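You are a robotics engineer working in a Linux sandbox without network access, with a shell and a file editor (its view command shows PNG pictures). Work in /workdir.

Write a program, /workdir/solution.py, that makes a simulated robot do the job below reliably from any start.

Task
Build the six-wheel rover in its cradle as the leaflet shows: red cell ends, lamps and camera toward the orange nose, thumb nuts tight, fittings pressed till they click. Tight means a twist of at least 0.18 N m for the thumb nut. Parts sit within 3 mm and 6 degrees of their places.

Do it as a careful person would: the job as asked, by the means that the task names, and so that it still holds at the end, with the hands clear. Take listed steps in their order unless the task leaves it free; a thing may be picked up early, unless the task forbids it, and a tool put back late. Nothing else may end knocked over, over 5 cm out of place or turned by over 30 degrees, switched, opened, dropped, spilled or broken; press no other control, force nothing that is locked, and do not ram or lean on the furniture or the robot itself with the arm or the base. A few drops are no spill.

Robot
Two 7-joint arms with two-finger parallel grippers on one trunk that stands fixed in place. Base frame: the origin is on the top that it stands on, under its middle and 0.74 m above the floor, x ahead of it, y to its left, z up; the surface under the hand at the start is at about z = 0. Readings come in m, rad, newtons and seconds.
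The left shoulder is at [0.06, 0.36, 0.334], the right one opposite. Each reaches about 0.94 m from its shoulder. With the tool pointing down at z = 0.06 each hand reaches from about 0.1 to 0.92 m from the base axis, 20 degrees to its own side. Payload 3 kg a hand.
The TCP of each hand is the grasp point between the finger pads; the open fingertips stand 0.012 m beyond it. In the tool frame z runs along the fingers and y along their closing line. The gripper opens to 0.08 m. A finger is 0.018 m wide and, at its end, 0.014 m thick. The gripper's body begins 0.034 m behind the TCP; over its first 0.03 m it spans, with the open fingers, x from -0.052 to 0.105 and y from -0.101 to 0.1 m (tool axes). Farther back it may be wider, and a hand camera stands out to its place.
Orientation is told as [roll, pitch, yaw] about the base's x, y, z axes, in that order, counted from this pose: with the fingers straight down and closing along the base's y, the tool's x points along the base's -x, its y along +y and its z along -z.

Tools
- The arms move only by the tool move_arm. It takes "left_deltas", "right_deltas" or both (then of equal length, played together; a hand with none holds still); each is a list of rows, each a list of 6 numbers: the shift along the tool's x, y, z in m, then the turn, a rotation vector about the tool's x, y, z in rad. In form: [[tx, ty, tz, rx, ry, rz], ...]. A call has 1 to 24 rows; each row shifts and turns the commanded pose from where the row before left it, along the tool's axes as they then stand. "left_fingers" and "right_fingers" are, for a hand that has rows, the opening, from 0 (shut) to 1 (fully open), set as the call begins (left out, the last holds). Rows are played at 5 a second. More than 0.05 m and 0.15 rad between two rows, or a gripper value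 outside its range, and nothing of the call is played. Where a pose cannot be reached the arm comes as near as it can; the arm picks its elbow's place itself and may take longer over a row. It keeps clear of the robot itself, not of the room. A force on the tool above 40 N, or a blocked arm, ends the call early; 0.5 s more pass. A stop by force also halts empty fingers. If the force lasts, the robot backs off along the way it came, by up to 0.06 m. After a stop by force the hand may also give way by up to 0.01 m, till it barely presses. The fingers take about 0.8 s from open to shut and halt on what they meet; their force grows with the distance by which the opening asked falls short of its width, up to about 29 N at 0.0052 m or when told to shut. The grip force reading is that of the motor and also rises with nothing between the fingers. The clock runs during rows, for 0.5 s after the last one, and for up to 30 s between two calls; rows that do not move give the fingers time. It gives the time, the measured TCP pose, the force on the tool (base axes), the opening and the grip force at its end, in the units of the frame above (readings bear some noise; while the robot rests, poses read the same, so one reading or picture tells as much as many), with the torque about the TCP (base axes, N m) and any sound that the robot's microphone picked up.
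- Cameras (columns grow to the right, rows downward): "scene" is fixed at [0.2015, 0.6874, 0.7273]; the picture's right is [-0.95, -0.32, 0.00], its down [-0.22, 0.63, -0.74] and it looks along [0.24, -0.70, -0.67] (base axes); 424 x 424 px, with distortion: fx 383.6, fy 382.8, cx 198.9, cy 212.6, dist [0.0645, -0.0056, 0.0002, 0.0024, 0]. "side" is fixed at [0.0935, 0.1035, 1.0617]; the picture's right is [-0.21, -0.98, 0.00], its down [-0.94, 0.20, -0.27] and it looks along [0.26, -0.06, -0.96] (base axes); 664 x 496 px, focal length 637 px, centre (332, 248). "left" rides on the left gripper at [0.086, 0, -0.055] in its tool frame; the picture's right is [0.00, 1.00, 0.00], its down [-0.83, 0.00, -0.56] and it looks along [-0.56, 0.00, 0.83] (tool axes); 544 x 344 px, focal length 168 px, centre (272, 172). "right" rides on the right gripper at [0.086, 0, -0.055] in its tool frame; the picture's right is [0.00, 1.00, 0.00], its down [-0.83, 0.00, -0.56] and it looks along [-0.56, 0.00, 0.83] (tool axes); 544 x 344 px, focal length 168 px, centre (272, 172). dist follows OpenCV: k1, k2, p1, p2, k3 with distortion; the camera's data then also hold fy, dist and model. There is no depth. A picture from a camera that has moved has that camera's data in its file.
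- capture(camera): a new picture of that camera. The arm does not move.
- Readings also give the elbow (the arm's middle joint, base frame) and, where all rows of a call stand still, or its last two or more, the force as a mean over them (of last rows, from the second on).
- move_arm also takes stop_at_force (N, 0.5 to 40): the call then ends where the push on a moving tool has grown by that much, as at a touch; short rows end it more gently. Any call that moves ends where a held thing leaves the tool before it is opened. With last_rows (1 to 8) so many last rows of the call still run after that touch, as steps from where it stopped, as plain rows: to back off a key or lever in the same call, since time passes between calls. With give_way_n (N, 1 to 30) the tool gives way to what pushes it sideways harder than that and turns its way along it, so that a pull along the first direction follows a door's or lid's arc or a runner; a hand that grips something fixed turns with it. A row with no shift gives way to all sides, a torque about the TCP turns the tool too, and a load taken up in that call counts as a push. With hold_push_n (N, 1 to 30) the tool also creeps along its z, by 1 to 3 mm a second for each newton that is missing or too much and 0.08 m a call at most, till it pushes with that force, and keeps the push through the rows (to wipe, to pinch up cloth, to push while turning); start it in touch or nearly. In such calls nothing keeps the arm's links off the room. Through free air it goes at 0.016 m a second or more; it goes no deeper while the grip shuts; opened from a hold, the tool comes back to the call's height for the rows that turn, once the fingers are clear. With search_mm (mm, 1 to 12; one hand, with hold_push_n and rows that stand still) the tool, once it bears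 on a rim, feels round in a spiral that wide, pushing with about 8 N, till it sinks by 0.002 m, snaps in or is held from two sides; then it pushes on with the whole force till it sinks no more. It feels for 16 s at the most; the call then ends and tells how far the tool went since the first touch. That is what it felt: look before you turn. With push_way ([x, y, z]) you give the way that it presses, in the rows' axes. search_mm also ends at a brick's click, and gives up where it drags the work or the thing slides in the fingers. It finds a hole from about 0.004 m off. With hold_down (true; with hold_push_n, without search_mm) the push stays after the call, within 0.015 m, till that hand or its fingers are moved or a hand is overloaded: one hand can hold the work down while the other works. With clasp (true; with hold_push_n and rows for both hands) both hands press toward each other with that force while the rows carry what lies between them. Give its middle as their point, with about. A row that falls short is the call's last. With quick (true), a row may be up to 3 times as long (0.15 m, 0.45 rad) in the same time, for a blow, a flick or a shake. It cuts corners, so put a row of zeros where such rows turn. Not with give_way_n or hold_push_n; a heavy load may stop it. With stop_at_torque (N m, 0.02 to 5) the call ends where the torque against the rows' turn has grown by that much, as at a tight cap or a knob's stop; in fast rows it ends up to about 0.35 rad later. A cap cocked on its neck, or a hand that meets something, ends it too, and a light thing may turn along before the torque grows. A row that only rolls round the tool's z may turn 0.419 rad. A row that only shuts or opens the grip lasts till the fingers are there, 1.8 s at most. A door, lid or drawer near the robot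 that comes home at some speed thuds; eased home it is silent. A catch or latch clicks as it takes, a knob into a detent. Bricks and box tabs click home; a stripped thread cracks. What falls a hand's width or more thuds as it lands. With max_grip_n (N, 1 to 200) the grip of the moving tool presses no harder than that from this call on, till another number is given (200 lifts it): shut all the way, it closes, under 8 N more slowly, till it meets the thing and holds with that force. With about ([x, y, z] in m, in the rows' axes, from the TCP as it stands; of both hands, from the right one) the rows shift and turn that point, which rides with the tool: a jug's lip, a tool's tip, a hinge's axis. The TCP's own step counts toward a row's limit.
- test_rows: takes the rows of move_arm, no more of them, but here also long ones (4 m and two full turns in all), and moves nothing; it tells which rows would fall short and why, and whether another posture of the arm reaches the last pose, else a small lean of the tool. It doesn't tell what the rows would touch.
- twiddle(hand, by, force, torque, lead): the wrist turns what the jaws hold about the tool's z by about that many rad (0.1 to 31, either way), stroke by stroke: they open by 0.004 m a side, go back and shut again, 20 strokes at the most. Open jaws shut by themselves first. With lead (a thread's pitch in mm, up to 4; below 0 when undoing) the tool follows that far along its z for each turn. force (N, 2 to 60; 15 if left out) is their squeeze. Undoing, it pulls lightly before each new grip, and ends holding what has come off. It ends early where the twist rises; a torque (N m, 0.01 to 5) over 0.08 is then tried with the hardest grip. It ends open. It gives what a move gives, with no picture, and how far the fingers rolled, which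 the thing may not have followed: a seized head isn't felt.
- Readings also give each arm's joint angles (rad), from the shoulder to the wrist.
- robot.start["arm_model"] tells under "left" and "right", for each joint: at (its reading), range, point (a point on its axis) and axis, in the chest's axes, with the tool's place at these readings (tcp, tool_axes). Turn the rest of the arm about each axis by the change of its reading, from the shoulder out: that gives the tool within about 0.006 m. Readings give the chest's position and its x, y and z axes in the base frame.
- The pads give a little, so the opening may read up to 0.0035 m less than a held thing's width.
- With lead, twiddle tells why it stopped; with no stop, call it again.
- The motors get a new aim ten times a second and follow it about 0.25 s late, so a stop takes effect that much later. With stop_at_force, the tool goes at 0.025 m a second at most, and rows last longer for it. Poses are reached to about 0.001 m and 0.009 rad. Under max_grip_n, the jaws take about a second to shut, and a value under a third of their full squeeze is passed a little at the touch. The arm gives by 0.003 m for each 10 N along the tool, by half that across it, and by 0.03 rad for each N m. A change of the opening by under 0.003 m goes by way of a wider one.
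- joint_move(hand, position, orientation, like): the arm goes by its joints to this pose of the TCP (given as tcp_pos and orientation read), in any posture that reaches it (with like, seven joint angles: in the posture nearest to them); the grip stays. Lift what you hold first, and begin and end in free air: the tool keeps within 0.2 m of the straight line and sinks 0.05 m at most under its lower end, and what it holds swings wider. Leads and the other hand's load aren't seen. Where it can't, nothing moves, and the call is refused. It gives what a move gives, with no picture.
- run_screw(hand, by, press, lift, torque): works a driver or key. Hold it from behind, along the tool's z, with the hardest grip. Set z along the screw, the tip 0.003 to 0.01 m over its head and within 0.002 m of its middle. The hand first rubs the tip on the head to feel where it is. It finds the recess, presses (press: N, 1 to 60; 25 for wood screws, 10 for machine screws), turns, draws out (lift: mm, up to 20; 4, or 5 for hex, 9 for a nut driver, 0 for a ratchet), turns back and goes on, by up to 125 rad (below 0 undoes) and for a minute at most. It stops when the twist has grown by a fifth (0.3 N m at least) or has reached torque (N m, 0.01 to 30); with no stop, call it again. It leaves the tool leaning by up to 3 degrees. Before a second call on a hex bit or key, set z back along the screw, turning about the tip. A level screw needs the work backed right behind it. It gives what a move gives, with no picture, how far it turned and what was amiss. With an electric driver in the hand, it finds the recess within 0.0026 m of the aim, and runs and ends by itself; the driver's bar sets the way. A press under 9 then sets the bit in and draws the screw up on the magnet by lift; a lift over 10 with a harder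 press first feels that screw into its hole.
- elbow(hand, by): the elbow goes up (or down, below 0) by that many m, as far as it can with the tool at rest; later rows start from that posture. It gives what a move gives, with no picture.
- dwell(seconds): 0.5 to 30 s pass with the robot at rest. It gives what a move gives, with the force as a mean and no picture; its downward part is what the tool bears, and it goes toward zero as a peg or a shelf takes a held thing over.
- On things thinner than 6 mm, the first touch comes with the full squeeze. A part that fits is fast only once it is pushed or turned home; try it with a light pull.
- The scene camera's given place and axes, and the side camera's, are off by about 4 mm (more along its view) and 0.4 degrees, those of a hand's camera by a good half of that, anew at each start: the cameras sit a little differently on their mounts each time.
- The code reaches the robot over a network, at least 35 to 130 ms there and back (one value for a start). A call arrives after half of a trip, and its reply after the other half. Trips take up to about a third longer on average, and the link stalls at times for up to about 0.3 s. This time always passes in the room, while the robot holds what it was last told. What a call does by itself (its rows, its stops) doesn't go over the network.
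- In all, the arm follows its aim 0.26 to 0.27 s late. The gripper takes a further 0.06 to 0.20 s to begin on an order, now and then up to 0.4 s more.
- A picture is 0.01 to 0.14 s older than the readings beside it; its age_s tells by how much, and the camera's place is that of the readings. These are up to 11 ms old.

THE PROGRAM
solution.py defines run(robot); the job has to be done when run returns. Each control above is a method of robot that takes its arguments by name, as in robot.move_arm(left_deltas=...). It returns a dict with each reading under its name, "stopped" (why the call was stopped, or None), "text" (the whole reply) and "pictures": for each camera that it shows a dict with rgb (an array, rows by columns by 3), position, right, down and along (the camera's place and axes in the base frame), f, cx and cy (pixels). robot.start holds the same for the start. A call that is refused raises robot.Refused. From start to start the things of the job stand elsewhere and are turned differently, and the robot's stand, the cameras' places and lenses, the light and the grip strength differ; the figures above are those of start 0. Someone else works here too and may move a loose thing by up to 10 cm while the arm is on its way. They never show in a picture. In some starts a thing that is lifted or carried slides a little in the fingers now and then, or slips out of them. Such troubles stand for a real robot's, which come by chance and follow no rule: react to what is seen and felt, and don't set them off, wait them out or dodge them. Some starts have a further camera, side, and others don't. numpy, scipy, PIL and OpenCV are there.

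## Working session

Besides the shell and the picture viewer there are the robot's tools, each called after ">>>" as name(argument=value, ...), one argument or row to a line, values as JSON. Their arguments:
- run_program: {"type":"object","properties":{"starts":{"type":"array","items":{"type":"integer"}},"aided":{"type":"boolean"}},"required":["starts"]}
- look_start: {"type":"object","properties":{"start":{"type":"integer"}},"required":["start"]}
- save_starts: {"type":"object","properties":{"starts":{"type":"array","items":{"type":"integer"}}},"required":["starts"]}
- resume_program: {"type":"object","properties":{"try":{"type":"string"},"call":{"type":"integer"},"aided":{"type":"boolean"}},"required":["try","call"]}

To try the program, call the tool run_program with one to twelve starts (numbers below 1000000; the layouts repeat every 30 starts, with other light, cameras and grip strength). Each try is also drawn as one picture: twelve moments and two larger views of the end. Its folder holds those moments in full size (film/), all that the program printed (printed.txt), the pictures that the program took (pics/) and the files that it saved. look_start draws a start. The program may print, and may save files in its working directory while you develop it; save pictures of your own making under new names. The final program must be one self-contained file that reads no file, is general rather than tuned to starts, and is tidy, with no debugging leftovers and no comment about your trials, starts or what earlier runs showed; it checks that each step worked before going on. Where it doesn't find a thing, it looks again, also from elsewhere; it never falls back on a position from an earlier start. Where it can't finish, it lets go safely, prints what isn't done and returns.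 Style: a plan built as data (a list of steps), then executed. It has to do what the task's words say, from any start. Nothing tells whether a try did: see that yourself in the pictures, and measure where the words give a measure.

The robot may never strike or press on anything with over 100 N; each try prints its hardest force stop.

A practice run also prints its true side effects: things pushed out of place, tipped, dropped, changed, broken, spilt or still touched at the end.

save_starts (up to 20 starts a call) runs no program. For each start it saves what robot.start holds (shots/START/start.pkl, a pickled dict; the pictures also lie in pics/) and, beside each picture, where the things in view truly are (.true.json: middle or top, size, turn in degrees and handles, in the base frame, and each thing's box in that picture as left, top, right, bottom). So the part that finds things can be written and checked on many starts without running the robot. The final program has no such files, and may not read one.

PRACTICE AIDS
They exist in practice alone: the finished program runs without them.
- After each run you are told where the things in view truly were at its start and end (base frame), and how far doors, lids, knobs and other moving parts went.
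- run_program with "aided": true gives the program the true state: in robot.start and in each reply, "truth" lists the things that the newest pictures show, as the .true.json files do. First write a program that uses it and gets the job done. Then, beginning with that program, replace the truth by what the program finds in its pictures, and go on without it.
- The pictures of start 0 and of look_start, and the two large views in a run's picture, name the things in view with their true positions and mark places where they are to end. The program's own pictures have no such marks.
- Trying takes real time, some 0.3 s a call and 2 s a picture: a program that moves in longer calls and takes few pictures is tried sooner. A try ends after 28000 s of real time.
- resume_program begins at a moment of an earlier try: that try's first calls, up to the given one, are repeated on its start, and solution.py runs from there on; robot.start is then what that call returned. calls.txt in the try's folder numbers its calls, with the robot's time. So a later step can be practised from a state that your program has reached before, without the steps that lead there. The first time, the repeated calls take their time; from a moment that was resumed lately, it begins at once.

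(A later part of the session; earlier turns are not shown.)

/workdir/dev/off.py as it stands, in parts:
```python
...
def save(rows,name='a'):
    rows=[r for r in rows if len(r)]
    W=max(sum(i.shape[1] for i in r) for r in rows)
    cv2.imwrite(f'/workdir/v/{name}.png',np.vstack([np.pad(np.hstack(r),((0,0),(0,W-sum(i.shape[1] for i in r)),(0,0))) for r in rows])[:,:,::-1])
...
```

```bash
cd /workdir; cat dev/ends.py | head -30; python dev/ends.py 045; cp v/a.png v/ends045.png; python dev/ends.py 044; cp v/a.png v/ends044.png; grep -n -i "bumper" solution.py | head -20
```

```text
"""ends.py RUN: the last hand picture of each try, cropped about the rover"""
import sys,glob,json,numpy as np
from PIL import Image,ImageDraw
rows=[]
for d in sorted(glob.glob(f'/workdir/runs/{sys.argv[1]}_*')):
    ps=sorted(glob.glob(d+'/pics/*.png'),key=lambda p:int(p.split('/')[-1].split('_')[0]))[-3:]
    ims=[]
    for p in ps:
        im=Image.open(p).convert('RGB'); w,h=im.size
        ims.append(im.crop((w//2-85,h//2-105,w//2+85,h//2+35)).resize((425,350),Image.LANCZOS))
    row=Image.new('RGB',(425*3,350))
    for k,im in enumerate(ims): row.paste(im,(425*k,0))
    ImageDraw.Draw(row).text((4,4),d.split('/')[-1],fill=(255,255,0)); rows.append(row)
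out=Image.new('RGB',(425*3,350*len(rows)))
for k,r in enumerate(rows): out.paste(r,(0,350*k))
out.save('/workdir/v/a.png')
339:def bumper_solids():
1309:BUMPER = Kind('bumper', bumper_solids(), SIDES[:4], [Pinch(X, [(0, 0, 9), (0, 0, 13)]), Pinch(Y, [(0, 0, 9), (0, 0, 13)], 0.05),
1332:            + [PANEL, CAMERA, NUT, NUT, DISH, LAMP_BAR, MAST, BUMPER, CANISTER, WHIP])
1357:    Step(5, BUMPER, (-128, 0, BLOCK_TOP)),
```

View /workdir/v/ends045.png

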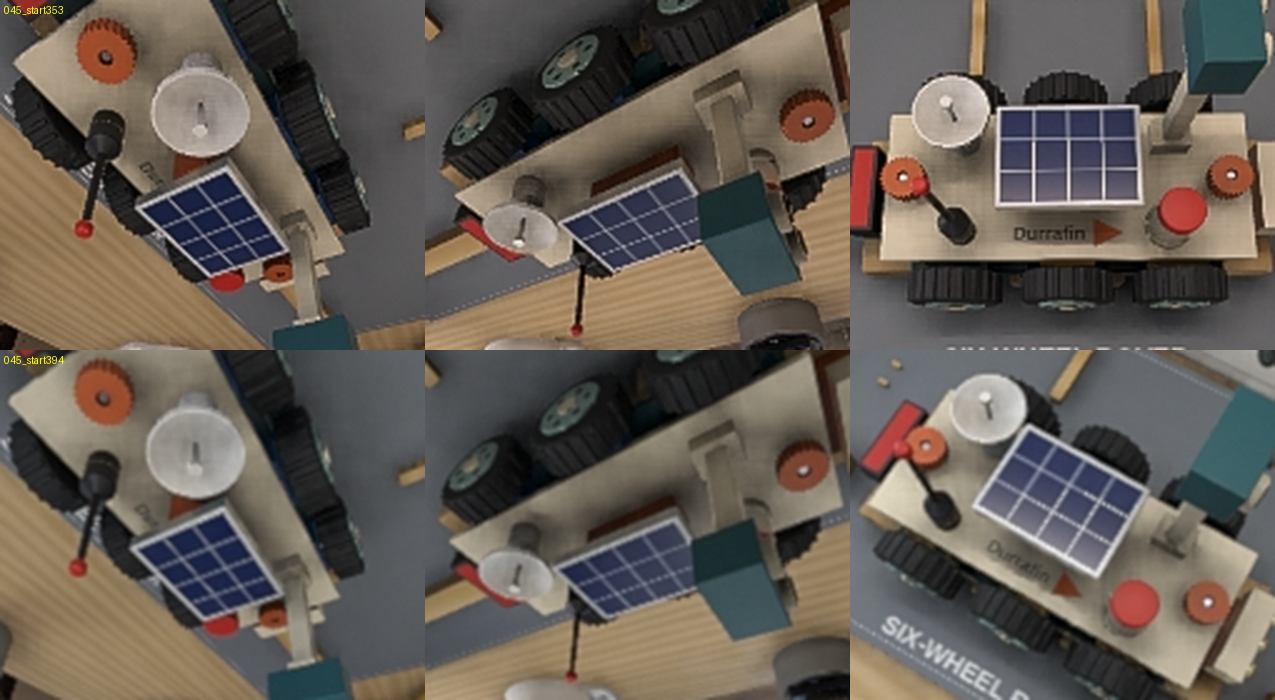

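>>> run_program(
  starts=[435],
)

```text
start 435: the program ran to its end; ended at 1483 s after 707 calls; force stops 0; side effects: none; picture: runs/046_start435/film.png
truly, at the start (base frame, m): rover deck middle [0.495, 0.05, 0.036], turned -90.0 degrees; sample canister middle [0.574, -0.229, 0.017], turned -39.0 degrees; green cell middle [0.571, 0.376, 0.014], turned 22.0 degrees; green cell middle [0.447, 0.364, 0.019], turned 97.0 degrees; yellow wheel unit middle [0.23, 0.294, 0.039], turned 176.0 degrees; yellow wheel unit middle [0.222, 0.401, 0.027], turned -99.0 degrees; yellow wheel unit middle [0.499, 0.218, 0.039], turned 78.0 degrees; blue wheel unit middle [0.492, -0.19, 0.039], turned 77.0 degrees; blue wheel unit middle [0.249, -0.066, 0.039], turned -34.0 degrees; blue wheel unit middle [0.417, -0.23, 0.039], turned -171.0 degrees; headlamp bar middle [0.23, -0.224, 0.019], turned -60.0 degrees; rear bumper middle [0.244, 0.181, 0.018], turned 14.0 degrees; thumb nut middle [0.495, 0.385, 0.017], turned -90.0 degrees; thumb nut middle [0.385, 0.259, 0.017], turned -123.0 degrees; camera mast middle [0.5, -0.13, 0.055], turned -90.0 degrees; rover camera middle [0.279, -0.296, 0.021], turned -3.0 degrees
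truly, at the end (base frame, m): rover deck middle [0.35, 0.05, 0.079], turned -90.0 degrees; sample canister middle [0.323, -0.01, 0.083], turned -38.0 degrees; green cell middle [0.35, 0.01, 0.049], turned -90.0 degrees; yellow wheel unit middle [0.302, -0.02, 0.048], turned -90.0 degrees; yellow wheel unit middle [0.302, 0.05, 0.048], turned -90.0 degrees; yellow wheel unit middle [0.302, 0.12, 0.048], turned -90.0 degrees; blue wheel unit middle [0.397, 0.05, 0.048], turned -90.0 degrees; blue wheel unit middle [0.397, 0.12, 0.048], turned -90.0 degrees; blue wheel unit middle [0.397, -0.02, 0.048], turned -90.0 degrees; headlamp bar middle [0.35, -0.078, 0.057], turned -90.0 degrees; rear bumper middle [0.35, 0.178, 0.056], turned -89.0 degrees; thumb nut middle [0.35, 0.146, 0.074], turned -153.0 degrees; thumb nut middle [0.35, -0.046, 0.074], turned -46.0 degrees; camera mast middle [0.378, -0.012, 0.112], turned -90.0 degrees; rover camera middle [0.378, -0.012, 0.16], turned -89.0 degrees; radio dish middle [0.378, 0.114, 0.09], turned -84.0 degrees
Done: step 2, cell at x = 40 mm.
Done: step 2, cell at x = -40 mm.
Done: step 3, blue wheel at x = 70 mm.
Done: step 3, blue wheel at x = -70 mm.
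Done: step 3, blue wheel at x = 0 mm.
Done: step 4, yellow wheel at x = 70 mm.
Done: step 4, yellow wheel at x = -70 mm.
In step 4, yellow wheel at x = 0 mm: the left hand did not arrive (stopped in row 1 (left hand): the force on the tool changed by as much as was asked; the commanded pose now lies on the row's line, as far along as the tool got).
Done: step 4, yellow wheel at x = 0 mm.
Done: step 5, bumper at x = -128 mm.
Done: step 5, lamp bar at x = 128 mm.
Done: step 6, deck at x = 0 mm.
Done: step 7, thumb nut at x = 96 mm.
In step 7, thumb nut at x = -96 mm: the thumb nut is no longer where it was.
In step 7, thumb nut at x = -96 mm: the thumb nut is not where it was.
Done: step 7, thumb nut at x = -96 mm.
Done: step 8, canister at x = 60 mm.
Done: step 8, solar panel at x = 0 mm.
Done: step 9, dish at x = -64 mm.
Done: step 9, whip at x = -64 mm.
Done: step 9, mast at x = 62 mm.
Done: step 10, camera at x = 0 mm.
```

```bash
cd /workdir; cmp solution.py v/solution_d.py && echo same; python - <<'E'
import glob
from PIL import Image,ImageDraw
ds=sorted(glob.glob('/workdir/runs/043_start178'))+sorted(glob.glob('/workdir/runs/044_*'))+sorted(glob.glob('/workdir/runs/046_*'))
out=Image.new('RGB',(425*3,350*2))
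for k,d in enumerate(ds):
    p=sorted(glob.glob(d+'/pics/*.png'),key=lambda p:int(p.split('/')[-1].split('_')[0]))[-1]
    im=Image.open(p).convert('RGB'); w,h=im.size
    im=im.crop((w//2-85,h//2-105,w//2+85,h//2+35)).resize((425,350),Image.LANCZOS)
    ImageDraw.Draw(im).text((4,4),d.split('/')[-1],fill=(255,255,0))
    out.paste(im,(425*(k%3),350*(k//3)))
out.save('/workdir/v/ends_last.png')
E
for d in runs/043_start178 runs/044_* ; do echo $d; grep -v '^Done' $d/printed.txt | cut -c1-150 | head -14; done
```

```text
same
runs/043_start178
In step 3, blue wheel at x = 0 mm: the blue wheel is not where it was.
runs/044_start223
In step 3, blue wheel at x = -70 mm: the left hand was stopped (stopped (left hand): the held thing left the tool; the commanded pose is now the measu
In step 4, yellow wheel at x = 0 mm: the right hand was stopped (stopped (right hand): the held thing left the tool; the commanded pose is now the mea
In step 5, bumper at x = -128 mm: the fingers did not get down to the bumper.
In step 5, lamp bar at x = 128 mm: the left hand was stopped: stopped in row 1 (left hand): the held thing left the tool; the commanded pose is now th
runs/044_start247
In step 2, cell at x = -40 mm: the right hand was stopped (stopped (right hand): the held thing left the tool; the commanded pose is now the measured 
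In step 4, yellow wheel at x = 70 mm: the left hand was stopped (stopped (left hand): the held thing left the tool; the commanded pose is now the meas
In step 5, bumper at x = -128 mm: the left hand was stopped (stopped (left hand): the held thing left the tool; the commanded pose is now the measured
In step 5, bumper at x = -128 mm: the bumper is not where it was.
In step 7, thumb nut at x = -96 mm: the thumb nut is not where it was.
In step 9, dish at x = -64 mm: the right hand was stopped (stopped (right hand): the held thing left the tool; the commanded pose is now the measured 
In step 9, dish at x = -64 mm: the fingers shut to 37 mm on the dish.
runs/044_start316
In step 2, cell at x = -40 mm: the left hand was stopped (stopped (left hand): the held thing left the tool; the commanded pose is now the measured on
In step 2, cell at x = -40 mm: the left hand did not arrive (stopped in row 2 (left hand): the held thing left the tool; the commanded pose is now the
In step 3, blue wheel at x = 0 mm: the right hand did not arrive (stopped in row 1 (right hand): the force on the tool changed by as much as was asked
In step 3, blue wheel at x = 0 mm: something is in the way where the blue wheel was to be put down.
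Going on without that: the right hand did not arrive (right hand out of reach, approached as far as the arm can: row 5 (row 5: the arm would meet the 
In step 3, blue wheel at x = 0 mm: the blue wheel is not where it was.
In step 3, blue wheel at x = 0 mm: the left hand was stopped (stopped (left hand): the held thing left the tool; the commanded pose is now the measure
```

View /workdir/v/ends_last.png

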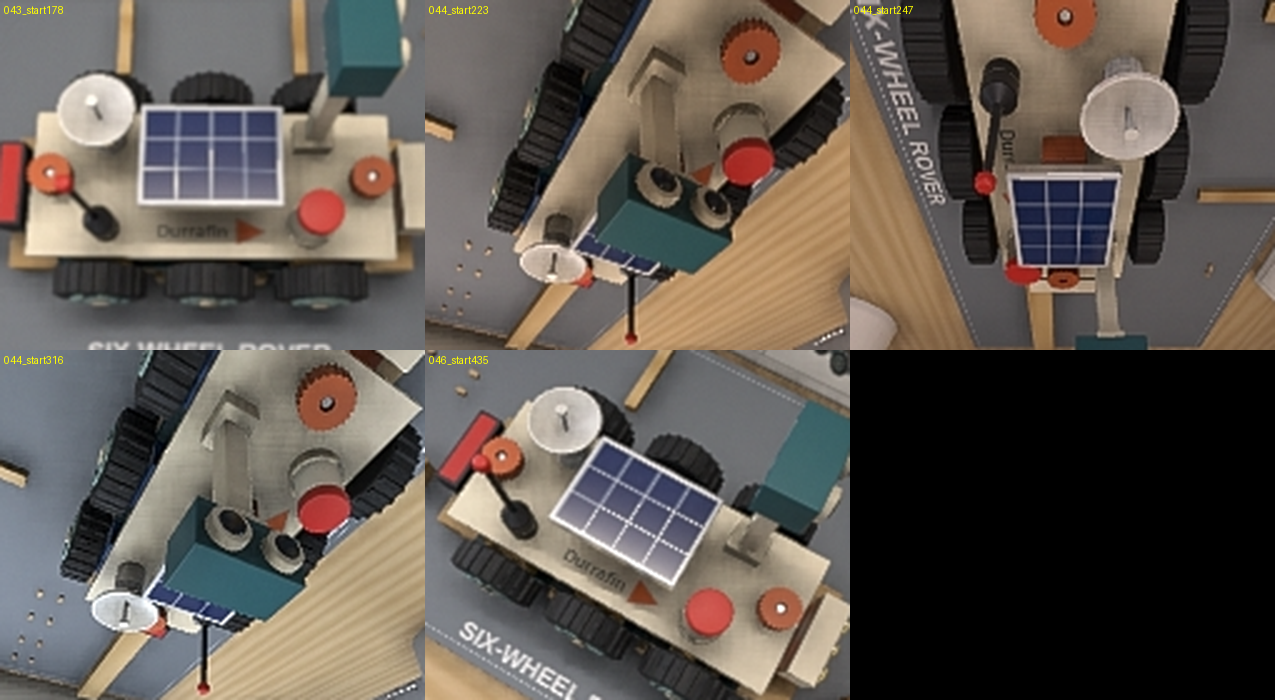

